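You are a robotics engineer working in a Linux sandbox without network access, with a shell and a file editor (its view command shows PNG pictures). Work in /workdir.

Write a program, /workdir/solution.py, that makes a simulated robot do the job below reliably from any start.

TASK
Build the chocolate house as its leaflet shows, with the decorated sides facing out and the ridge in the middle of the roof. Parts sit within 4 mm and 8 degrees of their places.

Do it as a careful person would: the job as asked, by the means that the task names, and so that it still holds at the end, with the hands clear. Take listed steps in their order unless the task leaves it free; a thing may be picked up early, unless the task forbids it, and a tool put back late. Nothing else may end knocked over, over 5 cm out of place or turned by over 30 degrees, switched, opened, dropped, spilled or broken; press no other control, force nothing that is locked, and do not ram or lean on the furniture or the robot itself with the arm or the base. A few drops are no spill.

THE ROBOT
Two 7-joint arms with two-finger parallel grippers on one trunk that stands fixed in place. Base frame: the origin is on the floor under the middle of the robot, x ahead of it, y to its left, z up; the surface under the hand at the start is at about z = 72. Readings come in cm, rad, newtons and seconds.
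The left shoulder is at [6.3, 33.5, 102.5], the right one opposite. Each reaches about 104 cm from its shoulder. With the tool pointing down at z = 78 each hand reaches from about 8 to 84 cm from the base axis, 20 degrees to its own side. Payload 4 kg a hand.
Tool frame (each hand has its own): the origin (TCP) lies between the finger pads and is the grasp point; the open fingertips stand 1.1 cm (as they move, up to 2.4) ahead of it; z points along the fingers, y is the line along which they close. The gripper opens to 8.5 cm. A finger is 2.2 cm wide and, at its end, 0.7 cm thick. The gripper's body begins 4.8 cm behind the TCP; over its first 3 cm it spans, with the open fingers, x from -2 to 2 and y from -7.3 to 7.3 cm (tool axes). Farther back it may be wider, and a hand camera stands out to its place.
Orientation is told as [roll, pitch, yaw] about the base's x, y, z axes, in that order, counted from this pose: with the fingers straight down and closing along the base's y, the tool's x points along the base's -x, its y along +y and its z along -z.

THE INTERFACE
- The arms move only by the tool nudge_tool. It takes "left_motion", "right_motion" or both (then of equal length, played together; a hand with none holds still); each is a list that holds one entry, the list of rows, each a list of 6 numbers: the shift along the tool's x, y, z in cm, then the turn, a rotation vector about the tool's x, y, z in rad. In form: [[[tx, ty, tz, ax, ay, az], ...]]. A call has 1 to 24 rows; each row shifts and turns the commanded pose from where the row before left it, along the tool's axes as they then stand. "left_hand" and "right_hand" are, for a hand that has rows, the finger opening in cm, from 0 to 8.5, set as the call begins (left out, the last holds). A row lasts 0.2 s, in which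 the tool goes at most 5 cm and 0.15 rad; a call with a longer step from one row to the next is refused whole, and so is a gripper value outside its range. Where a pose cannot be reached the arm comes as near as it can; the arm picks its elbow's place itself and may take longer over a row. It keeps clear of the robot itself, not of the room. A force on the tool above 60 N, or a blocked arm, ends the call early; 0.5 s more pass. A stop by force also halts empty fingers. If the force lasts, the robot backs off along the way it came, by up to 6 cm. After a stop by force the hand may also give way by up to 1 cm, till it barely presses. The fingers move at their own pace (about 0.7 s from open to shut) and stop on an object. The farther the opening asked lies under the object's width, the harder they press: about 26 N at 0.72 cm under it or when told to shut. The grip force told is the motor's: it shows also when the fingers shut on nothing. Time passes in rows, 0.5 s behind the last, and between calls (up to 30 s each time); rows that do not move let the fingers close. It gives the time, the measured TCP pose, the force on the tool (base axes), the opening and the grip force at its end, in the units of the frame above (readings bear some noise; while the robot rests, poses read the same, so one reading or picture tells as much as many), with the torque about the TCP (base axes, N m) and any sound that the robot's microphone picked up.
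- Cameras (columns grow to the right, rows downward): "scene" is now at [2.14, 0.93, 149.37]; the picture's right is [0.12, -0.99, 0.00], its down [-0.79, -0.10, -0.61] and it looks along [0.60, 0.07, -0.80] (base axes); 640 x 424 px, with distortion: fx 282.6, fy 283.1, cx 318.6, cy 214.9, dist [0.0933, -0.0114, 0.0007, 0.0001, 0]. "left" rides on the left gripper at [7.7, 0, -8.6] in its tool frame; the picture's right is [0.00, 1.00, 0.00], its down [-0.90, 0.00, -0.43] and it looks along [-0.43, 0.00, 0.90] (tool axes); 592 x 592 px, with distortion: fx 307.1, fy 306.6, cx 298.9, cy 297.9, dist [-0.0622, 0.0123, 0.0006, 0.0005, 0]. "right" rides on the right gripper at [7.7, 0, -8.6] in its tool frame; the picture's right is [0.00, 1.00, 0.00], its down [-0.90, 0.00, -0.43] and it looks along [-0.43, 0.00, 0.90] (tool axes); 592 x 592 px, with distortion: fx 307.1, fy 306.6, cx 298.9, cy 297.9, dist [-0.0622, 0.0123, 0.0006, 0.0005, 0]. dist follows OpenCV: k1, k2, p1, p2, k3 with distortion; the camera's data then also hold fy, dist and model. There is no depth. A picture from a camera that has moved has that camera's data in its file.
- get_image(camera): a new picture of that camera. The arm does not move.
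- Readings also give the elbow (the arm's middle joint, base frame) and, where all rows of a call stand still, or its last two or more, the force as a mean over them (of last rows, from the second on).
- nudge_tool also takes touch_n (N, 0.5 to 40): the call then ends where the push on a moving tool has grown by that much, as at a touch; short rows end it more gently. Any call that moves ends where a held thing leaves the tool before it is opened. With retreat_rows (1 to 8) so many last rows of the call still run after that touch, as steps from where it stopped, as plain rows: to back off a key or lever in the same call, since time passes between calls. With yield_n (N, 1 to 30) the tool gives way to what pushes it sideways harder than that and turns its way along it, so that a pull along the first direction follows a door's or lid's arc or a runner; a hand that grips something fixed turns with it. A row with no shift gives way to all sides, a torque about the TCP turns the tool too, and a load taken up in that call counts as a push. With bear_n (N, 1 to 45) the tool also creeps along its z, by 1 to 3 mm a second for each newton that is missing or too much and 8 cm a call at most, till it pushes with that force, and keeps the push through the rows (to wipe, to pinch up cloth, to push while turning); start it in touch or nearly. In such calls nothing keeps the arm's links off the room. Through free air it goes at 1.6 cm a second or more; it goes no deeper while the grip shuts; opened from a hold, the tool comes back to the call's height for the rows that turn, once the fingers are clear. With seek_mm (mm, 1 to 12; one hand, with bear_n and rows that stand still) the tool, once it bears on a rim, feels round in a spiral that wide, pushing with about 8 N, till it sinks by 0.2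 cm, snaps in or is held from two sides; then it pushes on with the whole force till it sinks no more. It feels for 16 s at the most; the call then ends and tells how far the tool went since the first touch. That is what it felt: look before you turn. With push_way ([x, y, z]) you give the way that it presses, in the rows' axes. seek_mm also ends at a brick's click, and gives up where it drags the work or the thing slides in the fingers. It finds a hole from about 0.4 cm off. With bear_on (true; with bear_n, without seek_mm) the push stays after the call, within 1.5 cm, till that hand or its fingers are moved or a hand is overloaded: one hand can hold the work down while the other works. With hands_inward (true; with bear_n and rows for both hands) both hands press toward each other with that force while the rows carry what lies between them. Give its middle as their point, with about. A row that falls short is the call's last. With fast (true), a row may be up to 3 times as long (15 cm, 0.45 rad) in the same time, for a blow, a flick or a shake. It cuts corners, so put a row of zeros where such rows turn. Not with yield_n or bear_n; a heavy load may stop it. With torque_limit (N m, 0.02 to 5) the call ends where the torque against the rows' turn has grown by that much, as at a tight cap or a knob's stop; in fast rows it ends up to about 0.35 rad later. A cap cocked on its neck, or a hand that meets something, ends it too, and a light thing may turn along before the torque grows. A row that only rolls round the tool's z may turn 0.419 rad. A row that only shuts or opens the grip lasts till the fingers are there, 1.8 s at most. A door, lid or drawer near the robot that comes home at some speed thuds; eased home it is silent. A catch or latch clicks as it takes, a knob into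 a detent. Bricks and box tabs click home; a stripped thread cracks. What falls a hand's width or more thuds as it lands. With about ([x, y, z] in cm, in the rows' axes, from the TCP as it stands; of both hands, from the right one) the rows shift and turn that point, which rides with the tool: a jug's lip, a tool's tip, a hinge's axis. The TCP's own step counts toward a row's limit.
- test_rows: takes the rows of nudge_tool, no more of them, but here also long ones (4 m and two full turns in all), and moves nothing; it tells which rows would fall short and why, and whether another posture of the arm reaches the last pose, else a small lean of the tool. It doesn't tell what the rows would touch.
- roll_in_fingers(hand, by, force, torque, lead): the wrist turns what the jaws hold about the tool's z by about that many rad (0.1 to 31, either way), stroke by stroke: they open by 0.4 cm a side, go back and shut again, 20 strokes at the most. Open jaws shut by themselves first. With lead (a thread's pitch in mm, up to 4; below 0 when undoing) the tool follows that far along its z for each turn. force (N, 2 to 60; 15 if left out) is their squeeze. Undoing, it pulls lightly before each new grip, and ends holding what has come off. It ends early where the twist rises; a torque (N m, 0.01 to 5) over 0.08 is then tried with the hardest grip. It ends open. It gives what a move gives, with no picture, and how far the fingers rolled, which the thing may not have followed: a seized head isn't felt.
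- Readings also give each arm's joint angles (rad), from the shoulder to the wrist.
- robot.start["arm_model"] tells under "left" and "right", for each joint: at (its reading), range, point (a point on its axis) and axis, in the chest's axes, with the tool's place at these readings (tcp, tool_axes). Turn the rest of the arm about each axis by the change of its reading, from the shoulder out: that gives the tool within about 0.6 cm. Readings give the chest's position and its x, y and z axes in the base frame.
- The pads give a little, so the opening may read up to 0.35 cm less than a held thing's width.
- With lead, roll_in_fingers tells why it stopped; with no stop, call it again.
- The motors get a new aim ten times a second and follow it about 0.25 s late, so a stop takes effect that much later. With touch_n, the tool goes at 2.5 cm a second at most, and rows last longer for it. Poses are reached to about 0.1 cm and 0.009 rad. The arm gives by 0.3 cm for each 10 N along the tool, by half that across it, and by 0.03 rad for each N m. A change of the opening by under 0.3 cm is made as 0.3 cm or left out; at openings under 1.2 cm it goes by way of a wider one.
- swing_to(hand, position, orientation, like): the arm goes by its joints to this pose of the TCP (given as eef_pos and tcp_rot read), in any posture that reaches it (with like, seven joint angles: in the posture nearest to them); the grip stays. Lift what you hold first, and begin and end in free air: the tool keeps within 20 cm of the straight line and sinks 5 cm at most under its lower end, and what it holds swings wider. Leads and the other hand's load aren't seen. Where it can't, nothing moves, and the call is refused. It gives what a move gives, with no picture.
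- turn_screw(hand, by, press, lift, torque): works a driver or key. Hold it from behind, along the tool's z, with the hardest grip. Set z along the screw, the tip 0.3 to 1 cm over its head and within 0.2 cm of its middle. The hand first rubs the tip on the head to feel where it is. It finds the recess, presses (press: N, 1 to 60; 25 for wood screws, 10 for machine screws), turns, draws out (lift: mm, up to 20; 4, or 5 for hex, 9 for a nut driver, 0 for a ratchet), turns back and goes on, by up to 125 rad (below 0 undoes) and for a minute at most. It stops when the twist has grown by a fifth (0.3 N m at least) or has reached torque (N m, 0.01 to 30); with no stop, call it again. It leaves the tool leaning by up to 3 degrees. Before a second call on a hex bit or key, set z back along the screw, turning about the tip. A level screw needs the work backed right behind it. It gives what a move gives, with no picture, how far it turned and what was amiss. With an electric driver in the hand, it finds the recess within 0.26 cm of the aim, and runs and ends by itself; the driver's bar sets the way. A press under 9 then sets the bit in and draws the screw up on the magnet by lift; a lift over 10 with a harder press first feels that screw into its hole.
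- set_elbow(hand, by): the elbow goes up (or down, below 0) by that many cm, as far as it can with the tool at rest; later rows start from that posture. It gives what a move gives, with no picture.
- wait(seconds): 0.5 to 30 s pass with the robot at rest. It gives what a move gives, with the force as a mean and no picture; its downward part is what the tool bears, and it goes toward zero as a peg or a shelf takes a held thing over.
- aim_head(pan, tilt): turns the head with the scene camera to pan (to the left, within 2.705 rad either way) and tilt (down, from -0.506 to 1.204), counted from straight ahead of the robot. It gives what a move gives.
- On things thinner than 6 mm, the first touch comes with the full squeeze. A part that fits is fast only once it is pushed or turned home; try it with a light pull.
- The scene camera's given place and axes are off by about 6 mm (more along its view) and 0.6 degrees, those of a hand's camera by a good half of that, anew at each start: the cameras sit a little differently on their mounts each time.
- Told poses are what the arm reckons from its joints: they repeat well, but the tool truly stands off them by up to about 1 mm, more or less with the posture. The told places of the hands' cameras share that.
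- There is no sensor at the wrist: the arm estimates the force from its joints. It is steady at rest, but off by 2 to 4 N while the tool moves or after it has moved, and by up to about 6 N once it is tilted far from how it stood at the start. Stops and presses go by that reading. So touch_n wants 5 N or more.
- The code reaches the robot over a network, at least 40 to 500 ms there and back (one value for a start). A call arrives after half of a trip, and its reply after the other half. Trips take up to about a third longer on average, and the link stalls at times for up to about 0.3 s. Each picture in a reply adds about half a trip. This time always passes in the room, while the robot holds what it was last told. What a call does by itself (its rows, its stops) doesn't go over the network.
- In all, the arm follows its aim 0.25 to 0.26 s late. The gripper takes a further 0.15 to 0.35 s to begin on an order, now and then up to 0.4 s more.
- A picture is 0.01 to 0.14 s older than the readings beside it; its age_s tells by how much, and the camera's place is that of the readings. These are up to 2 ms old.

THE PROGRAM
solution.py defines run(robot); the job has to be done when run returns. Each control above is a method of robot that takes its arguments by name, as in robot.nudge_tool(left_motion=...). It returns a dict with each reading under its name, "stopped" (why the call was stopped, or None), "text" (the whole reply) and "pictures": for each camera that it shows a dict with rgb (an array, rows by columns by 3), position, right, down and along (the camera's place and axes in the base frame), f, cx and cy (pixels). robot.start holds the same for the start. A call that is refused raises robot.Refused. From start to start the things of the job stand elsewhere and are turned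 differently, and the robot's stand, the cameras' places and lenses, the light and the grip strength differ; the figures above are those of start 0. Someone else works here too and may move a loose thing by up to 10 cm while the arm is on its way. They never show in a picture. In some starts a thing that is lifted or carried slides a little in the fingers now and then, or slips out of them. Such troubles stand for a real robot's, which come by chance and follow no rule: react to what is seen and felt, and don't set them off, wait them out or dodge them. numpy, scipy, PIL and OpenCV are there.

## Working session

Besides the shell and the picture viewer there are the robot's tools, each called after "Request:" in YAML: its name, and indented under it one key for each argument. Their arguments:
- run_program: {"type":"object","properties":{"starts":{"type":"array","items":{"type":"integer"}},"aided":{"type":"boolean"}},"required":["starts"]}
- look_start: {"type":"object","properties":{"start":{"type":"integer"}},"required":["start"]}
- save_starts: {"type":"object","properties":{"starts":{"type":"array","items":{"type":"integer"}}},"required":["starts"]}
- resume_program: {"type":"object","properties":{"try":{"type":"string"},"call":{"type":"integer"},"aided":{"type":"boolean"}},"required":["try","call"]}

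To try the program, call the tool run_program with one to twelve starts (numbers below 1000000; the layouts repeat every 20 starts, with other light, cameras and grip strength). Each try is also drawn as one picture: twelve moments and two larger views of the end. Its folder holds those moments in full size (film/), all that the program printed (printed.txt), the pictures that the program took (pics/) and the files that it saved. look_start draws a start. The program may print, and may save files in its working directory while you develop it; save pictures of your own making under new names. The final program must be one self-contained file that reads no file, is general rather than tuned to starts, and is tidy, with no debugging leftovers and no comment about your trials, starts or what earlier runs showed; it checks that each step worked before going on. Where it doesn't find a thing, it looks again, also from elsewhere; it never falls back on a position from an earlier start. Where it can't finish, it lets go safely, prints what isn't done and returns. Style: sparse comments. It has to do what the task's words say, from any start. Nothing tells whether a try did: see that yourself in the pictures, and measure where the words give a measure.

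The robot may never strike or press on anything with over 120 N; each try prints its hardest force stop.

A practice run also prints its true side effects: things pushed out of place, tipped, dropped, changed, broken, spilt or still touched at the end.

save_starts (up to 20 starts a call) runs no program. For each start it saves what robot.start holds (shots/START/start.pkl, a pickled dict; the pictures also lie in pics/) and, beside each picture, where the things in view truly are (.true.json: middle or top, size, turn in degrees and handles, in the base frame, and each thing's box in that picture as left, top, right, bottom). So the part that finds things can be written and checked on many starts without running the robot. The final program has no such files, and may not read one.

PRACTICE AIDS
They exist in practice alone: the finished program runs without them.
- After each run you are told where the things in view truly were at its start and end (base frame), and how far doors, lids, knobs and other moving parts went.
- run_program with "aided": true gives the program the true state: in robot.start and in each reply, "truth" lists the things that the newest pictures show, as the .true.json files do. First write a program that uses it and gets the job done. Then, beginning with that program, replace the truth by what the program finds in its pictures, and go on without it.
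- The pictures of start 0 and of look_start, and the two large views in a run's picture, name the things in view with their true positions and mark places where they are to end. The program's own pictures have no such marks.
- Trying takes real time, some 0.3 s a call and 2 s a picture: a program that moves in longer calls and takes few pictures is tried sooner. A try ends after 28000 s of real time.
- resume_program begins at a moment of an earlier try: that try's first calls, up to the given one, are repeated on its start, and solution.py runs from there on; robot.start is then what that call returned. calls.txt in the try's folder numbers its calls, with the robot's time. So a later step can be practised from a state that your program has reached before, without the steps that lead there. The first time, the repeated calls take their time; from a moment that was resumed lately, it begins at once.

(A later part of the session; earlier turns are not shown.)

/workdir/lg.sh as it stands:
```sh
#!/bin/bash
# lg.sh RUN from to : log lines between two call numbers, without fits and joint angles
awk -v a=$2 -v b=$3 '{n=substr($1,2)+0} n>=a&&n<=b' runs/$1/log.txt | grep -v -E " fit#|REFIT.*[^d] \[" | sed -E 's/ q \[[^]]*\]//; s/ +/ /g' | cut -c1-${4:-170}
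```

Request:
run_program:
  starts: [46,47,48,49,50,51,52,53,54,55]
  aided: true

```text
start 46: the program ran to its end; ended at 1625 s after 590 calls; force stops 1, the hardest at 60 N; side effects: none; picture: runs/015_start46/film.png
truly, at the start (base frame, cm): chocolate house base middle [57.4, 2.6, 72.8], turned -100.0 degrees; chocolate gable middle [65.9, -22.3, 78.0], turned -90.0 degrees; chocolate gable middle [58.9, -22.3, 78.0], turned -90.0 degrees; chocolate wall middle [51.9, -22.2, 75.6], turned -90.0 degrees; chocolate wall middle [44.9, -22.2, 75.6], turned -90.0 degrees; chocolate door middle [48.0, 21.3, 75.3], turned -89.0 degrees; chocolate tree middle [40.9, 20.8, 76.4], turned -89.0 degrees; chocolate tree middle [37.1, 28.4, 76.4], turned -89.0 degrees; chocolate fence middle [47.8, 29.3, 74.7], turned -89.0 degrees; chocolate fence middle [42.6, 29.2, 74.7], turned -89.0 degrees; chocolate roof slab middle [60.5, 26.4, 76.2], turned -89.0 degrees; chocolate roof slab middle [54.0, 26.3, 76.2], turned -89.0 degrees; chocolate ridge middle [39.8, -1.2, 74.2], turned 176.0 degrees; wall holder middle [55.4, -22.2, 72.8], turned -90.0 degrees; roof holder middle [49.3, 26.2, 72.8], turned -89.0 degrees; chocolate house leaflet middle [81.0, 26.9, 85.3], turned -93.0 degrees
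truly, at the end (base frame, cm): chocolate house base middle [57.4, 2.6, 72.8], turned -100.0 degrees; chocolate gable middle [63.9, 1.4, 78.0], turned 80.0 degrees; chocolate gable middle [54.7, 3.1, 78.0], turned -100.0 degrees; chocolate wall middle [58.6, -1.8, 75.6], turned -10.0 degrees; chocolate door middle [53.6, 3.3, 75.3], turned -100.0 degrees; chocolate tree middle [53.4, -5.0, 76.4], turned -100.0 degrees; chocolate tree middle [56.3, 11.2, 76.4], turned -10.0 degrees; chocolate fence middle [51.5, 9.0, 74.7], turned 80.0 degrees; chocolate fence middle [49.7, -1.3, 74.7], turned -101.0 degrees; chocolate roof slab middle [58.9, -0.3, 80.7], turned -10.0 degrees; chocolate roof slab middle [59.8, 4.8, 80.7], turned 170.0 degrees; chocolate ridge middle [59.3, 2.3, 84.8], turned -100.0 degrees; wide stock bag middle [47.0, 61.0, 76.0], turned 86.0 degrees; roof holder middle [49.4, 26.1, 72.8], turned -89.0 degrees; green tea sachet middle [45.5, 76.9, 72.3], turned 111.0 degrees; wall holder middle [55.4, -22.2, 72.8], turned -90.0 degrees
[146] DROP gable; [206] DROP door; [231] take: the fingers missed the door
[376] take: the ridge is not where it was
[509] DROP fence; [538] slid fence [-0.09  0.03 -0.  ] [-0.  -4.2  0. ]
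DEV built 12 calls 590 pics 204 sim 1625s real 2279s cpu 491s

start 47: the program ran to its end; ended at 939 s after 365 calls; force stops 0; side effects: none; picture: runs/015_start47/film.png
truly, at the start (base frame, cm): chocolate house base middle [50.7, -5.7, 72.8], turned -93.0 degrees; chocolate gable middle [60.2, -37.5, 78.0], turned -109.0 degrees; chocolate gable middle [53.5, -35.3, 78.0], turned -109.0 degrees; chocolate wall middle [46.9, -33.1, 75.6], turned -109.0 degrees; chocolate wall middle [40.3, -30.8, 75.6], turned -109.0 degrees; chocolate door middle [46.1, 13.2, 75.3], turned -84.0 degrees; chocolate tree middle [39.1, 12.1, 76.4], turned -84.0 degrees; chocolate tree middle [34.6, 19.3, 76.4], turned -84.0 degrees; chocolate fence middle [45.3, 21.1, 74.7], turned -84.0 degrees; chocolate fence middle [40.1, 20.6, 74.7], turned -84.0 degrees; chocolate roof slab middle [58.2, 19.2, 76.2], turned -84.0 degrees; chocolate roof slab middle [51.8, 18.5, 76.2], turned -84.0 degrees; chocolate ridge middle [33.4, -14.0, 74.2], turned -16.0 degrees; wall holder middle [50.2, -34.2, 72.8], turned -109.0 degrees; roof holder middle [47.0, 18.1, 72.8], turned -84.0 degrees; chocolate house leaflet middle [78.5, 16.8, 85.3], turned -96.0 degrees
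truly, at the end (base frame, cm): chocolate house base middle [50.7, -5.7, 72.8], turned -93.0 degrees; chocolate gable middle [47.9, -5.6, 78.0], turned 87.0 degrees; chocolate gable middle [57.4, -6.1, 78.0], turned 87.0 degrees; chocolate wall middle [52.4, -10.0, 75.6], turned -3.0 degrees; chocolate wall middle [52.9, -1.6, 75.6], turned 177.0 degrees; chocolate door middle [46.8, -5.5, 75.3], turned -93.0 degrees; chocolate tree middle [39.2, 11.5, 76.5], turned -84.0 degrees; chocolate tree middle [48.5, 2.6, 76.4], turned -3.0 degrees; chocolate fence middle [45.3, 21.1, 74.7], turned -84.0 degrees; chocolate fence middle [40.2, 20.6, 74.7], turned -84.0 degrees; chocolate roof slab middle [52.5, -8.5, 80.7], turned -3.0 degrees; chocolate roof slab middle [52.8, -3.3, 80.7], turned 177.0 degrees; chocolate ridge middle [52.7, -5.9, 84.8], turned 87.0 degrees; wide stock bag middle [42.0, 51.0, 76.0], turned 86.0 degrees; wall holder middle [50.2, -34.3, 72.8], turned -108.0 degrees; green tea sachet middle [40.5, 66.9, 72.3], turned 111.0 degrees
[123] DROP gable; [328] DROP tree; [363] find: the tree is not to be found
Not finished: the tree is not to be found. Not in place: tree, fence, fence.
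DEV built 9 calls 365 pics 127 sim 939s real 1636s cpu 355s

start 48: the program ran to its end; ended at 1156 s after 466 calls; force stops 0; side effects: none; picture: runs/015_start48/film.png
truly, at the start (base frame, cm): chocolate house base middle [58.3, -4.3, 72.8], turned -90.0 degrees; chocolate gable middle [68.3, -30.6, 78.0], turned -99.0 degrees; chocolate gable middle [61.4, -29.5, 78.0], turned -99.0 degrees; chocolate wall middle [54.5, -28.5, 75.6], turned -99.0 degrees; chocolate wall middle [47.6, -27.5, 75.6], turned -99.0 degrees; chocolate door middle [52.7, 20.4, 75.3], turned -84.0 degrees; chocolate tree middle [45.7, 19.3, 76.4], turned -84.0 degrees; chocolate tree middle [41.2, 26.6, 76.4], turned -84.0 degrees; chocolate fence middle [51.9, 28.4, 74.7], turned -84.0 degrees; chocolate fence middle [46.7, 27.9, 74.7], turned -84.0 degrees; chocolate roof slab middle [64.8, 26.5, 76.2], turned -84.0 degrees; chocolate roof slab middle [58.3, 25.9, 76.2], turned -84.0 degrees; chocolate ridge middle [40.9, 8.3, 74.2], turned -168.0 degrees; roof holder middle [53.6, 25.4, 72.8], turned -84.0 degrees; wall holder middle [57.9, -29.0, 72.8], turned -99.0 degrees; wide stock bag middle [52.0, 56.0, 76.0], turned 86.0 degrees
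truly, at the end (base frame, cm): chocolate house base middle [58.2, -4.3, 72.8], turned -89.0 degrees; chocolate gable middle [64.9, -4.3, 78.0], turned 91.0 degrees; chocolate gable middle [55.5, -4.4, 78.0], turned -90.0 degrees; chocolate wall middle [60.2, -8.5, 75.6], turned 1.0 degrees; chocolate door middle [54.4, -4.4, 75.3], turned -89.0 degrees; chocolate tree middle [55.7, -12.6, 76.4], turned -179.0 degrees; chocolate tree middle [55.5, 3.8, 76.4], turned 0.0 degrees; chocolate fence middle [51.2, 0.8, 74.7], turned 91.0 degrees; chocolate fence middle [51.3, -9.6, 74.7], turned 91.0 degrees; chocolate roof slab middle [60.3, -6.9, 80.7], turned 1.0 degrees; chocolate roof slab middle [60.2, -1.8, 80.7], turned -179.0 degrees; chocolate ridge middle [60.1, -4.3, 84.8], turned -89.0 degrees; wide stock bag middle [52.0, 56.0, 76.0], turned 86.0 degrees; wall holder middle [57.9, -29.0, 72.8], turned -99.0 degrees; roof holder middle [53.6, 25.3, 72.8], turned -84.0 degrees; green tea sachet middle [50.5, 71.9, 72.3], turned 111.0 degrees
[76] DROP wall; [275] DROP ridge; [411] DROP fence; DEV built 12 calls 466 pics 159 sim 1156s real 1684s cpu 311s

start 49: the program ran to its end; ended at 661 s after 208 calls; force stops 0; side effects: none; picture: runs/015_start49/film.png
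truly, at the start (base frame, cm): chocolate house base middle [46.1, 6.9, 72.8], turned 86.0 degrees; chocolate gable middle [52.3, -14.2, 78.0], turned -62.0 degrees; chocolate gable middle [46.1, -17.5, 78.0], turned -62.0 degrees; chocolate wall middle [39.9, -20.8, 75.6], turned -62.0 degrees; chocolate wall middle [33.7, -24.1, 75.6], turned -62.0 degrees; chocolate door middle [40.6, 27.6, 75.3], turned -85.0 degrees; chocolate tree middle [33.6, 26.5, 76.4], turned -85.0 degrees; chocolate tree middle [29.2, 33.9, 76.4], turned -85.0 degrees; chocolate fence middle [39.9, 35.6, 74.7], turned -85.0 degrees; chocolate fence middle [34.7, 35.1, 74.7], turned -85.0 degrees; chocolate roof slab middle [52.8, 33.6, 76.2], turned -85.0 degrees; chocolate roof slab middle [46.3, 32.9, 76.2], turned -85.0 degrees; chocolate ridge middle [27.8, 6.4, 74.2], turned -31.0 degrees; chocolate house leaflet middle [71.8, 30.0, 85.3], turned -83.0 degrees; roof holder middle [41.6, 32.5, 72.8], turned -85.0 degrees; wall holder middle [43.0, -19.2, 72.8], turned -62.0 degrees
truly, at the end (base frame, cm): chocolate house base middle [46.1, 6.9, 72.8], turned 86.0 degrees; chocolate gable middle [46.8, -17.2, 78.0], turned 118.0 degrees; chocolate gable middle [48.8, 6.7, 78.0], turned 86.0 degrees; chocolate wall middle [44.4, 11.2, 75.6], turned 176.0 degrees; chocolate wall middle [43.8, 2.9, 75.6], turned -4.0 degrees; chocolate door middle [40.6, 27.6, 75.3], turned -85.0 degrees; chocolate tree middle [33.6, 26.5, 76.4], turned -85.0 degrees; chocolate tree middle [29.2, 33.9, 76.4], turned -85.0 degrees; chocolate fence middle [39.9, 35.6, 74.7], turned -85.0 degrees; chocolate fence middle [34.7, 35.1, 74.7], turned -85.0 degrees; chocolate roof slab middle [52.8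, 33.6, 76.2], turned -85.0 degrees; chocolate roof slab middle [46.3, 32.9, 76.2], turned -85.0 degrees; chocolate ridge middle [27.8, 6.4, 74.2], turned -31.0 degrees; wide stock bag middle [37.0, 66.0, 76.0], turned 86.0 degrees; roof holder middle [41.6, 32.5, 72.8], turned -85.0 degrees; wall holder middle [43.0, -19.2, 72.8], turned -62.0 degrees
[121] DROP gable; [174] check_seated: the gable does not sit right
[206] find: the gable is not to be found
Not finished: the gable is not to be found. Not in place: gable, door, roof slab, roof slab, ridge, tree, tree, fence, fence.
DEV built 3 calls 208 pics 73 sim 661s real 1183s cpu 270s

start 50: the program ran to its end; ended at 1275 s after 562 calls; force stops 0; side effects: none; picture: runs/015_start50/film.png
truly, at the start (base frame, cm): chocolate house base middle [58.9, 9.2, 72.8], turned -105.0 degrees; chocolate gable middle [63.9, -15.0, 78.0], turned -96.0 degrees; chocolate gable middle [57.0, -14.2, 78.0], turned -96.0 degrees; chocolate wall middle [50.0, -13.5, 75.6], turned -96.0 degrees; chocolate wall middle [43.0, -12.7, 75.6], turned -96.0 degrees; chocolate door middle [54.7, 27.5, 75.3], turned -89.0 degrees; chocolate tree middle [47.6, 27.0, 76.4], turned -89.0 degrees; chocolate tree middle [43.7, 34.6, 76.4], turned -89.0 degrees; chocolate fence middle [54.5, 35.5, 74.7], turned -89.0 degrees; chocolate fence middle [49.3, 35.4, 74.7], turned -89.0 degrees; chocolate roof slab middle [67.2, 32.6, 76.2], turned -89.0 degrees; chocolate roof slab middle [60.7, 32.5, 76.2], turned -89.0 degrees; chocolate ridge middle [41.6, 14.5, 74.2], turned -16.0 degrees; roof holder middle [56.0, 32.4, 72.8], turned -89.0 degrees; wall holder middle [53.5, -13.9, 72.8], turned -96.0 degrees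; wide stock bag middle [52.0, 66.0, 76.0], turned 86.0 degrees
truly, at the end (base frame, cm): chocolate house base middle [59.0, 9.3, 72.8], turned -105.0 degrees; chocolate gable middle [56.4, 10.0, 78.0], turned -105.0 degrees; chocolate gable middle [65.5, 7.6, 78.0], turned 76.0 degrees; chocolate wall middle [59.9, 4.8, 75.6], turned -15.0 degrees; chocolate door middle [55.3, 10.3, 75.3], turned -105.0 degrees; chocolate tree middle [54.5, 2.0, 76.4], turned 165.0 degrees; chocolate tree middle [58.5, 17.9, 76.4], turned -15.0 degrees; chocolate fence middle [53.7, 16.1, 74.7], turned -104.0 degrees; chocolate fence middle [51.1, 6.1, 74.7], turned -105.0 degrees; chocolate roof slab middle [60.3, 6.3, 80.7], turned -14.0 degrees; chocolate roof slab middle [61.6, 11.3, 80.7], turned 165.0 degrees; chocolate ridge middle [60.9, 8.8, 84.8], turned -104.0 degrees; wide stock bag middle [52.0, 66.0, 76.0], turned 86.0 degrees; roof holder middle [56.0, 32.4, 72.8], turned -89.0 degrees
[98] DROP gable; [159] slid gable [-0.08  0.03  0.06] [-0.   3.3  0. ]
[194] DROP gable; .[239] slid gable [ 0.2  -0.07  0.28] [-0.   0.2 -0. ]
[344] DROP ridge; [459] slid fence [-0.04  0.03 -0.05] [  0.  -13.3  -0. ]
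[462] slid fence [-0.01 -0.04  0.14] [-0.  13.9  0. ]
[487] slid fence [-0.1   0.03 -0.02] [  0.  -12.9  -0. ]
[490] slid fence [0.09 0.02 0.02] [ 0.  12.5 -0. ]
[494] slid fence [-0.07 -0.01 -0.  ] [  0.  -10.2  -0. ]
[497] slid fence [ 0.07 -0.    0.02] [ 0.   9.5 -0. ]
[511] put: the fence does not go in
DEV built 12 calls 562 pics 204 sim 1275s real 1982s cpu 399s

start 51: the program ran to its end; ended at 1640 s after 685 calls; force stops 0; side effects: house tree broken; picture: runs/015_start51/film.png
truly, at the start (base frame, cm): chocolate house base middle [46.9, 7.8, 72.8], turned -102.0 degrees; chocolate gable middle [51.8, -18.2, 78.0], turned -87.0 degrees; chocolate gable middle [44.8, -18.6, 78.0], turned -87.0 degrees; chocolate wall middle [37.8, -18.9, 75.6], turned -87.0 degrees; chocolate wall middle [30.8, -19.2, 75.6], turned -87.0 degrees; chocolate door middle [41.8, 28.6, 75.3], turned -85.0 degrees; chocolate tree middle [34.8, 27.6, 76.4], turned -85.0 degrees; chocolate tree middle [30.5, 35.0, 76.4], turned -85.0 degrees; chocolate fence middle [41.2, 36.6, 74.7], turned -85.0 degrees; chocolate fence middle [36.0, 36.1, 74.7], turned -85.0 degrees; chocolate roof slab middle [54.0, 34.4, 76.2], turned -85.0 degrees; chocolate roof slab middle [47.6, 33.9, 76.2], turned -85.0 degrees; chocolate ridge middle [27.0, 13.8, 74.2], turned -172.0 degrees; chocolate house leaflet middle [72.7, 31.2, 85.3], turned -81.0 degrees; roof holder middle [42.8, 33.5, 72.8], turned -85.0 degrees; wall holder middle [41.3, -18.7, 72.8], turned -87.0 degrees
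truly, at the end (base frame, cm): chocolate house base middle [46.8, 7.7, 72.8], turned -102.0 degrees; chocolate gable middle [44.2, 8.3, 78.0], turned -102.0 degrees; chocolate gable middle [53.4, 6.2, 78.0], turned 78.0 degrees; chocolate wall middle [47.9, 3.2, 75.6], turned -12.0 degrees; chocolate door middle [43.1, 8.5, 75.3], turned -102.0 degrees; chocolate tree middle [42.5, 0.2, 76.4], turned -12.0 degrees; chocolate tree middle [46.1, 16.2, 76.4], turned -102.0 degrees; chocolate fence middle [39.0, 4.1, 74.7], turned 77.0 degrees; chocolate fence middle [41.2, 14.2, 74.7], turned 78.0 degrees; chocolate roof slab middle [49.3, 9.8, 80.7], turned 168.0 degrees; chocolate roof slab middle [48.1, 4.8, 80.7], turned -12.0 degrees; chocolate ridge middle [48.9, 7.2, 84.8], turned -102.0 degrees; wide stock bag middle [37.0, 66.0, 76.0], turned 86.0 degrees; roof holder middle [42.8, 33.5, 72.8], turned -85.0 degrees; wall holder middle [41.3, -18.7, 72.8], turned -87.0 degrees
[120] DROP gable; [300] DROP tree; [355] slid tree [-0.51  0.05  0.67] [-0.   3.9 -0. ]
[375] check_seated: the tree does not sit right
[467] put: the tree does not go in
[512] DROP tree; DEV built 12 calls 685 pics 248 sim 1640s real 2270s cpu 475s

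start 52: the program ran to its end; ended at 1354 s after 506 calls; force stops 0; side effects: none; picture: runs/015_start52/film.png
truly, at the start (base frame, cm): chocolate house base middle [60.2, 3.8, 72.8], turned -103.0 degrees; chocolate gable middle [65.1, -18.4, 78.0], turned -77.0 degrees; chocolate gable middle [58.2, -20.0, 78.0], turned -77.0 degrees; chocolate wall middle [51.4, -21.6, 75.6], turned -77.0 degrees; chocolate wall middle [44.6, -23.2, 75.6], turned -77.0 degrees; chocolate door middle [53.1, 23.6, 75.3], turned -83.0 degrees; chocolate tree middle [46.1, 22.3, 76.4], turned -83.0 degrees; chocolate tree middle [41.4, 29.4, 76.4], turned -83.0 degrees; chocolate fence middle [52.1, 31.5, 74.7], turned -83.0 degrees; chocolate fence middle [46.9, 30.8, 74.7], turned -83.0 degrees; chocolate roof slab middle [65.0, 30.0, 76.2], turned -83.0 degrees; chocolate roof slab middle [58.6, 29.1, 76.2], turned -83.0 degrees; chocolate ridge middle [43.7, 4.3, 74.2], turned 7.0 degrees; wall holder middle [54.8, -20.8, 72.8], turned -77.0 degrees; roof holder middle [53.9, 28.5, 72.8], turned -83.0 degrees
truly, at the end (base frame, cm): chocolate house base middle [60.2, 3.8, 72.8], turned -103.0 degrees; chocolate gable middle [66.7, 2.3, 78.0], turned 77.0 degrees; chocolate gable middle [57.6, 4.4, 78.0], turned -103.0 degrees; chocolate wall middle [61.2, -0.8, 75.6], turned -13.0 degrees; chocolate door middle [56.4, 4.6, 75.3], turned -103.0 degrees; chocolate tree middle [59.5, 12.4, 76.4], turned 77.0 degrees; chocolate tree middle [55.9, -3.6, 76.4], turned -102.0 degrees; chocolate fence middle [54.6, 10.4, 74.7], turned -103.0 degrees; chocolate fence middle [52.3, 0.3, 74.7], turned -103.0 degrees; chocolate roof slab middle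 [61.6, 0.8, 80.7], turned -13.0 degrees; chocolate roof slab middle [62.8, 5.9, 80.7], turned 167.0 degrees; chocolate ridge middle [62.1, 3.4, 84.8], turned -103.0 degrees; wide stock bag middle [52.0, 61.0, 76.0], turned 86.0 degrees; roof holder middle [53.9, 28.5, 72.8], turned -83.0 degrees
[149] DROP door; [327] DROP tree; [404] slid tree [-0.37 -0.06 -0.07] [-0.   9.2 -0. ]
[427] DROP fence; [484] slid fence [ 0.4  -0.06 -0.05] [-0.  -9.3  0. ]
DEV built 12 calls 506 pics 174 sim 1354s real 1938s cpu 381s

start 53: the program ran to its end; ended at 1474 s after 558 calls; force stops 0; side effects: none; picture: runs/015_start53/film.png
truly, at the start (base frame, cm): chocolate house base middle [51.5, -3.0, 72.8], turned -89.0 degrees; chocolate gable middle [67.3, -34.9, 78.0], turned -107.0 degrees; chocolate gable middle [60.6, -32.9, 78.0], turned -107.0 degrees; chocolate wall middle [53.9, -30.9, 75.6], turned -107.0 degrees; chocolate wall middle [47.2, -28.9, 75.6], turned -107.0 degrees; chocolate door middle [49.2, 15.7, 75.3], turned -76.0 degrees; chocolate tree middle [42.4, 13.6, 76.4], turned -76.0 degrees; chocolate tree middle [36.9, 20.1, 76.4], turned -76.0 degrees; chocolate fence middle [47.2, 23.5, 74.7], turned -76.0 degrees; chocolate fence middle [42.2, 22.2, 74.7], turned -76.0 degrees; chocolate roof slab middle [60.3, 23.5, 76.2], turned -76.0 degrees; chocolate roof slab middle [54.0, 21.9, 76.2], turned -76.0 degrees; chocolate ridge middle [38.0, -0.4, 74.2], turned 176.0 degrees; wall holder middle [57.3, -31.9, 72.8], turned -107.0 degrees; roof holder middle [49.4, 20.7, 72.8], turned -76.0 degrees; chocolate house leaflet middle [77.1, 19.9, 85.3], turned -89.0 degrees
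truly, at the end (base frame, cm): chocolate house base middle [51.5, -3.0, 72.8], turned -89.0 degrees; chocolate gable middle [48.8, -3.1, 78.0], turned -89.0 degrees; chocolate gable middle [58.2, -3.0, 78.0], turned 91.0 degrees; chocolate wall middle [53.6, -7.2, 75.6], turned 1.0 degrees; chocolate door middle [47.7, -3.1, 75.3], turned -89.0 degrees; chocolate tree middle [49.0, -11.3, 76.4], turned -89.0 degrees; chocolate tree middle [48.8, 5.1, 76.4], turned -90.0 degrees; chocolate fence middle [44.5, 2.1, 74.7], turned -89.0 degrees; chocolate fence middle [44.7, -8.3, 74.7], turned -89.0 degrees; chocolate roof slab middle [53.4, -0.4, 80.7], turned 1.0 degrees; chocolate roof slab middle [53.5, -5.6, 80.7], turned 1.0 degrees; chocolate ridge middle [53.5, -3.0, 84.8], turned 91.0 degrees; wide stock bag middle [46.9, 51.0, 75.9]; green tea sachet middle [45.5, 66.9, 72.3], turned 111.0 degrees; tub lid middle [42.0, 75.5, 77.4], turned 127.0 degrees; wall holder middle [57.3, -31.9, 72.8], turned -106.0 degrees
[179] DROP roof slab; [307] DROP tree; [345] take: the left hand touched something
.[464] DROP fence; [480] travel: the right arm fell short
DEV built 12 calls 557 pics 181 sim 1474s real 2183s cpu 476s

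start 54: the program ran to its end; ended at 1162 s after 518 calls; force stops 0; side effects: none; picture: runs/015_start54/film.png
truly, at the start (base frame, cm): chocolate house base middle [58.4, -5.9, 72.8], turned 115.0 degrees; chocolate gable middle [72.8, -29.8, 78.0], turned -73.0 degrees; chocolate gable middle [66.1, -31.9, 78.0], turned -73.0 degrees; chocolate wall middle [59.4, -34.0, 75.6], turned -73.0 degrees; chocolate wall middle [52.8, -36.1, 75.6], turned -73.0 degrees; chocolate door middle [57.5, 14.3, 75.3], turned -86.0 degrees; chocolate tree middle [50.4, 13.5, 76.4], turned -86.0 degrees; chocolate tree middle [46.2, 20.9, 76.4], turned -86.0 degrees; chocolate fence middle [56.9, 22.3, 74.7], turned -86.0 degrees; chocolate fence middle [51.8, 22.0, 74.7], turned -86.0 degrees; chocolate roof slab middle [69.8, 20.0, 76.2], turned -86.0 degrees; chocolate roof slab middle [63.3, 19.5, 76.2], turned -86.0 degrees; chocolate ridge middle [40.5, -2.2, 74.2], turned 4.0 degrees; wall holder middle [62.8, -32.9, 72.8], turned -73.0 degrees; roof holder middle [58.6, 19.2, 72.8], turned -86.0 degrees; chocolate house leaflet middle [87.2, 14.8, 85.3], turned -92.0 degrees
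truly, at the end (base frame, cm): chocolate house base middle [58.3, -5.9, 72.8], turned 115.0 degrees; chocolate gable middle [60.8, -4.8, 78.0], turned 115.0 degrees; chocolate gable middle [52.2, -8.8, 78.0], turned -64.0 degrees; chocolate wall middle [58.3, -10.6, 75.6], turned 25.0 degrees; chocolate wall middle [54.7, -3.0, 75.6], turned -155.0 degrees; chocolate door middle [61.8, -4.3, 75.3], turned 115.0 degrees; chocolate tree middle [64.2, -12.2, 76.4], turned -65.0 degrees; chocolate tree middle [57.1, 2.6, 76.4], turned 26.0 degrees; chocolate fence middle [66.8, -7.7, 74.7], turned 115.0 degrees; chocolate fence middle [62.3, 1.7, 74.7], turned 115.0 degrees; chocolate roof slab middle [57.6, -9.2, 80.7], turned 25.0 degrees; chocolate roof slab middle [55.2, -4.5, 80.7], turned -155.0 degrees; chocolate ridge middle [56.4, -6.8, 84.9], turned 115.0 degrees; wide stock bag middle [52.0, 51.0, 76.0], turned 86.0 degrees; green tea sachet middle [50.6, 66.9, 72.3], turned 111.0 degrees; tub lid middle [47.1, 75.5, 77.4], turned 127.0 degrees
[49] DROP wall; [266] DROP roof slab; [408] slid fence [-0.02 -0.   -0.08] [ -0.  -11.5   0. ]
[411] slid fence [ 0.04 -0.    0.02] [-0.  11.9  0. ]
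[434] DROP fence; DEV built 12 calls 517 pics 178 sim 1162s real 1739s cpu 334s

start 55: the program ran to its end; ended at 935 s after 353 calls; force stops 0; side effects: house ridge on the floor; picture: runs/015_start55/film.png
truly, at the start (base frame, cm): chocolate house base middle [62.5, -4.3, 72.8], turned 5.0 degrees; chocolate gable middle [80.3, -29.0, 78.0], turned -89.0 degrees; chocolate gable middle [73.3, -29.1, 78.0], turned -89.0 degrees; chocolate wall middle [66.3, -29.2, 75.6], turned -89.0 degrees; chocolate wall middle [59.3, -29.4, 75.6], turned -89.0 degrees; chocolate door middle [59.9, 14.9, 75.3], turned -80.0 degrees; chocolate tree middle [53.0, 13.3, 76.4], turned -80.0 degrees; chocolate tree middle [48.0, 20.2, 76.4], turned -80.0 degrees; chocolate fence middle [58.5, 22.8, 74.7], turned -80.0 degrees; chocolate fence middle [53.3, 21.9, 74.7], turned -80.0 degrees; chocolate roof slab middle [71.5, 21.9, 76.2], turned -80.0 degrees; chocolate roof slab middle [65.1, 20.7, 76.2], turned -80.0 degrees; chocolate ridge middle [44.0, -20.3, 74.2], turned -178.0 degrees; roof holder middle [60.4, 19.9, 72.8], turned -80.0 degrees; wall holder middle [69.8, -29.2, 72.8], turned -89.0 degrees
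truly, at the end (base frame, cm): chocolate house base middle [62.5, -4.3, 72.8], turned 5.0 degrees; chocolate gable middle [62.0, 2.4, 78.0], turned -176.0 degrees; chocolate wall middle [58.2, -2.6, 75.6], turned -85.0 degrees; chocolate tree middle [53.0, 13.3, 76.4], turned -80.0 degrees; chocolate tree middle [48.0, 20.2, 76.4], turned -80.0 degrees; chocolate fence middle [58.5, 22.8, 74.7], turned -80.0 degrees; chocolate fence middle [53.3, 21.9, 74.7], turned -80.0 degrees; chocolate roof slab middle [65.0, -2.2, 80.7], turned 94.0 degrees; chocolate roof slab middle [59.8, -2.4, 80.7], turned -86.0 degrees; chocolate ridge middle [24.0, -37.4, 1.5], turned 107.0 degrees; wide stock bag middle [57.0, 51.0, 76.0], turned 86.0 degrees; tub lid middle [52.1, 75.5, 77.4], turned 127.0 degrees; green tea sachet middle [55.6, 66.9, 72.3], turned 111.0 degrees; food tub middle [52.1, 75.5, 74.6], turned 127.0 degrees
[49] DROP wall; [106] DROP wall; .[311] DROP ridge; [351] find: the ridge is not to be found
Not finished: the ridge is not to be found. Not in place: ridge, tree, tree, fence, fence.
DEV built 7 calls 353 pics 113 sim 935s real 1534s cpu 324s
```

```bash
cd /workdir && grep -n "stopped" runs/015_start46/log.txt | grep -v -i "touch" | cut -c1-60,150-330; ./lg.sh 015_start46 224 234; echo; ./lg.sh 015_start46 370 380
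```

```text
201:[81 198s]     nudge r 7 [59.31 -1.99 78.66] d [-0.01 -0. [-0.7, -1.3, -1.4] stopped in row 6 (right hand): the force on the tool changed by as much as was asked; the commanded pose now l
211:[86 204s]     nudge r 7 [59.42 -2.09 78.8 ] d [-0.    0. [-2.5, 1.7, -2.6] stopped in row 6 (right hand): the force on the tool changed by as much as was asked; the commanded pose now l
229:[94 214s]     nudge r 7 [59.17 -2.06 78.8 ] d [ 0.02  0.9 F [-2.5, 0.0, -0.3] stopped in row 6 (right hand): the force on the tool changed by as much as was asked; the commanded pose now l
588:[229 600s]     nudge l 4 [47.53 14.95 75.04] d [0. 0. 0., 1.0, 1.0] stopped in row 2 (left hand): the force on the tool passed its limit at 60 N (the readings are from after the 
1161:[435 1217s]     nudge l 7 [56.27 11.36 77.36] d [-0.02 8 F [-1.2, 2.7, 3.8] stopped in row 6 (left hand): the force on the tool changed by as much as was asked; the commanded pose now li
1177:[440 1226s]     nudge l 7 [56.19 11.33 77.45] d [ 0.04 8 F [-0.6, 2.6, 2.0] stopped in row 6 (left hand): the force on the tool changed by as much as was asked; the commanded pose now li
1207:[448 1240s]     nudge l 7 [56.2  11.28 77.48] d [-0.03 8 F [-0.5, 1.9, 1.8] stopped in row 7 (left hand): the force on the tool changed by as much as was asked; the commanded pose now li
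1237:[456 1257s]     nudge l 7 [56.28 11.32 77.44] d [ 0.01 3.48 F [-1.3, 1.7, 1.3] stopped in row 6 (left hand): the force on the tool changed by as much as was asked; the commanded pose now li
[225 592s] nudge l 3 [47.18 15.06 82.44] d [-0.04 -0.04 -4.03] err [ 0.02 -0.09 0.05] 0.4 w 4.2 F [-0.6, 0.3, 1.0] 
[226 595s] nudge l 9 [47.16 15.16 78.31] d [-0.05 0.05 -4.07] err [ 0.03 0.05 -0.06] 0.1 w 4.2 F [-0.2, -0.2, -0.2] 
[228 598s] nudge l 9 [47.55 14.9 74.82] d [ 0.38 -0.26 -3.51] err [ 0.01 -0. 0.02] 0.2 w 4.2 F [-0.8, -0.6, 0.2] 
[229 600s] nudge l 4 [47.53 14.95 75.04] d [0. 0. 0.] err [-0.02 0.05 0.22] 0.7 w 0.0 F [-1.8, 1.0, 1.0] stopped in row 2 (left hand): the force on the tool passed its li
[230 602s] nudge l 4 [47.57 14.93 75.13] d [0. 0. 0.] err [ 0.04 -0.02 0.09] 0.1 w 4.25 F [-1.5, 1.3, 0.8] 
[231 605s] nudge l 6 [47.1 15.15 78.54] d [-0.4 0.27 3.47] err [-0.07 -0.05 -0.06] 0.2 w 4.25 F [-1.6, 0.6, -0.4] 
[231 605s] TROUBLE in take the fingers missed the door
[231 605s] REVIEW
[232 606s] nudge l 4 [47.21 11.64 83.57] d [ 0.04 -3.5 5. ] err [ 0.07 -0.01 0.03] 0.0 w 4.25 F [-0.6, 0.1, -1.1] 
[233 612s] nudge l 23 [ 37.05 47.89 104.87] d [-10.12 36.24 21.16] err [-0.04 0.01 0.14] 0.5 w 4.25 F [0.1, 1.3, -0.5] 

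[370 1031s] nudge l 17 [ 37.01 47.96 104.45] d [-15.89 11.62 2.68] err [-0.03 -0.01 -0.02] 0.2 w 2.0 F [0.5, 1.3, -0.5] 
[370 1031s] travel#785 right [38.9 -1.06 88.68]
[371 1037s] nudge r 23 [38.91 -1. 88.69] d [-17.36 17.28 -9.59] err [0.01 0.06 0.01] 0.2 w 3.61 F [-2.2, -1.3, -1.9] 
[371 1037s] travel#786 left [49.7 18.97 99.52]
[372 1043s] nudge l 19 [49.75 19.07 99.45] d [ 12.63 -28.99 -4.92] err [ 0.05 0.1 -0.07] 0.2 w 8.51 F [-1.8, -0.1, -1.6] 
[372 1043s] watch 4.4s True [43.92 28.99 98.71]
[372 1043s] POSTED True
[374 1045s] nudge r 3 [38.97 -1.09 84.57] d [ 0.12 -0.02 -4.05] err [-0.02 -0.03 -0.03] 0.1 w 3.61 F [-1.8, -0.9, -0.7] 
[375 1048s] nudge r 9 [39.16 -1.08 80.51] d [ 0.14 0.02 -4.01] err [ 0.05 -0.01 -0.05] 0.4 w 3.61 F [-2.2, 1.1, 0.3] 
[376 1048s] TROUBLE in take the ridge is not where it was
[377 1050s] nudge l 1 [49.75 18.98 99.46] d [ 0. -0. 0.] err [-0. 0. -0.] 0.0 w 8.51 F [-1.5, -0.2, -1.4] 
[378 1054s] nudge l 14 [ 37.12 47.9 104.9 ] d [-12.66 28.9 5.27] err [0.03 0.02 0.17] 0.3 w 8.51 F [-0.7, 2.1, -0.7] 
[379 1055s] nudge r 1 [39.19 -1.08 80.54] d [-0. 0. 0.] err [ 0. -0. 0.] 0.0 w 3.61 F [-2.2, 1.3, -0.1] 
[380 1061s] nudge r 24 [ 46.19 -33.25 94.24] d [ 7.08 -32.14 13.61] err [-0.08 -0.03 0.09] 0.3 w 3.61 F [-0.2, 0.3, 0.0] 
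```

```bash
cd /workdir && cat dv.py; cat g20.py; cat runs/015_start51/printed.txt; ls runs/015_start51
```

```text
import pickle, json, time, os
for f in sorted(os.listdir('/workdir/src')):
    if f[0] in 'abcdefg' and f.endswith('.py'): exec(compile(open('/workdir/src/'+f).read(),f,'exec'))
Robot.scene=lambda s:s.room()
np.set_printoptions(precision=2,suppress=True,linewidth=180)
def loadp(p,mount=None):
    o=pickle.load(open(p,'rb')); pic=Picture(list(o['pictures'].values())[0],mount); pic.o=o; pic.cam=list(o['pictures'])[0]; return pic
def save(n,im): cv2.imwrite(n,np.ascontiguousarray(np.clip(im,0,255).astype(np.uint8)[:,:,::-1]))
def tile(ims,n):
    h=max(i.shape[0] for i in ims);w=max(i.shape[1] for i in ims)
    ims=[np.pad(i,((0,h-i.shape[0]),(0,w-i.shape[1]),(0,0))) for i in ims];ims+=[ims[0]*0]*(-len(ims)%n)
    return np.vstack([np.hstack(ims[i:i+n]) for i in range(0,len(ims),n)])
def overlay(pic,scene,z=2,crop=None,g=.6,dots=None):
    H,W=pic.rgb.shape[:2];x0,y0,x1,y1=crop or (0,0,W,H)
    U,V=np.meshgrid(x0+(np.arange(int((x1-x0)*z))+.5)/z-.5,y0+(np.arange(int((y1-y0)*z))+.5)/z-.5);px=np.stack([U,V],-1)
    im=(np.clip(pic.sample(px),0,255)/255)**g*255
    if scene:
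        idx,d,m,up=trace([(t.shape,t.pose) for t in scene],pic.pose[:3,3],pic.rays(px))
        L=(idx*100+m).reshape(U.shape);e=np.zeros(U.shape,bool);e[:-1]|=L[1:]!=L[:-1];e[:,:-1]|=L[:,1:]!=L[:,:-1]
        im[e]=im[e]*.3+np.array([0,255,255])*.7
    im=np.ascontiguousarray(im)
    if dots is not None:
        off,st=dots.measure(2)
        for p,o,s in zip(dots.pixels,off,st):
            cv2.circle(im,(int((p[0]-x0+.5)*z),int((p[1]-y0+.5)*z)),1,(0,255,0) if abs(o)<1 and s>3 else (255,0,0),-1)
    return im
def around(pic,P,r):
    c=pic.project(np.array(P,float));return (int(c[0]-r),int(c[1]-r),int(c[0]+r),int(c[1]+r))
def world(truth):
    S=[]
    for t in truth:
        n=t['name'].replace('chocolate ','').replace('house ','')
        if n in('base','wall holder','roof holder','ridge','leaflet'):
            h=Thing(n,spot(*t['centre'][:2],t['yaw'],72-SHAPES[n].low[2]));S.append(h)
            S+=[Thing(k,spot(x,y),h) for k,x,y in STOCK.get(n,[])]
    return S
def alltruth(i):
    th={}
    for c in ['scene','left','right']:
        for t in json.load(open(f'/workdir/shots/{i}/pics/000_{c}.true.json'))['things']: th[(t['name'],tuple(t['centre']))]=t
    return list(th.values())
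def handthing(st,h,w=None):
    g=Thing('hand',frame(Rot.from_euler('xyz',st[h+'_tcp_rot']).as_matrix()@DOWN,st[h+'_eef_pos']));g.shape=gripper(round(min(8.5,st[h+'_width']),1));return g

import glob,ast
class Run:
    def __init__(s,name):
        s.dir=name if name[0]=='/' else sorted(glob.glob(f'/workdir/runs/{name}*'))[0];s.snaps={};s.truth={}
        f=open(s.dir+'/snaps.pkl','rb')
        while True:
            try:n,tag,d=pickle.load(f)
            except Exception:break
            s.snaps[n]=(tag,d)
            if tag=='truth':
                d=dict(d['@dict']);s.truth[d['idx']]=ast.literal_eval(d['truth'])
        s.files=[p for p in sorted(glob.glob(s.dir+'/pics/*.png'),key=lambda p:int(os.path.basename(p).split('_')[0])) if not os.path.basename(p).startswith('000')]
    def rgb(s,i): return cv2.imread(s.files[i-1])[:,:,::-1].astype(np.float32)
    def pic(s,i):
        d=json.load(open(s.files[i-1][:-4]+'.json'));d['rgb']=s.rgb(i);p=Picture(d);p.idx=i;return p
    def get(s,n):
        memo={}
        def un(o):
            if isinstance(o,tuple) and o and isinstance(o[0],str) and o[0][0]=='@':
                return SHAPES[o[1]] if o[0]=='@shape' else gripper(o[1]) if o[0]=='@gripper' else (s.rgb(o[1]) if o[1] else np.zeros((592,592,3),np.float32))
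            if isinstance(o,dict):
                if id(o) in memo:return memo[id(o)]
                if '@set' in o:return {un(v) for v in o['@set']}
                if '@dict' in o:return {un(k):un(v) for k,v in o['@dict']}
                r=memo[id(o)]=object.__new__(globals()[o['@']])
                for k,v in o.items():
                    if k!='@':r.__dict__[k]=un(v)
                return r
            if isinstance(o,list):return [un(v) for v in o]
            return o
        k=un(s.snaps[n][1])
        for p in k.get('pictures',[]):
            if not hasattr(p,'bodies'): p.bodies=k['b'].arms[0].both() if 'b' in k else ()
        for t in k['b'].things if 'b' in k else []: t.__dict__.setdefault('tried',[])
        return k
def vv(T):
    v=untwist(T);return "%s %s"%(v[:3],np.degrees(v[3:]).round(1))
def showfit(run,n,z=3,r=110,refit=True,full=False,g=.6):
    k=run.get(n);k.pop('call',0);st={x:x.local for x in k['free']}
    if refit:
        f=fit(**k);print(n,[(t.name,int(a),int(b)) for t,(a,b) in f.items() if b],[(x.name,vv(inv(st[x])@x.local)) for x in st])
    t=k['things'][0];ims=[]
    for p in k['pictures']:
        crop=None if full else around(p,apply(t.pose,t.shape.centre),r)
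        ims.append(overlay(p,k['scene'],z,crop,g,Edges(p,k['things'],k['scene'])))
    return ims
from dv import *
import re,sys
ims=[]
for name in sys.argv[1:]:
    name,_,nth=name.partition(':')
    r=Run(name);L=open(r.dir+'/log.txt').read().split('\n')
    ends=[i for i,l in enumerate(L) if 'FOUND' in l or 'not to be found' in l][5:]
    i=ends[int(nth or -1)]
    loc=[l for l in L[:i] if 'LOCATE#' in l][-1];print(name,L[i][:170])
    k=r.get(int(re.search(r'#(\d+)',loc).group(1)));b,t=k['b'],k['thing']
    b.locate(t,k['pictures'],k['reach'])
    c=[x for x in r.truth[k['pictures'][-1].idx] if x['name'].endswith(t.name)];P=min(c,key=lambda x:norm(x['centre']-t.middle))['centre'] if c else t.middle
    for p in k['pictures'][-2:]:
        R=int(11*307/norm(p.pose[:3,3]-P))
        ims.append(cv2.resize(overlay(p,[t],2,around(p,P,R),.7),(380,380),interpolation=cv2.INTER_AREA))
save('v/a.png',tile(ims,4))
[120] DROP gable; [300] DROP tree; [355] slid tree [-0.51  0.05  0.67] [-0.   3.9 -0. ]
[375] check_seated: the tree does not sit right
[467] put: the tree does not go in
[512] DROP tree; DEV built 12 calls 685 pics 248 sim 1640s real 2270s cpu 475s
calls.txt
film
film.png
log.txt
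pics
printed.txt
snaps.pkl
solution.py
```

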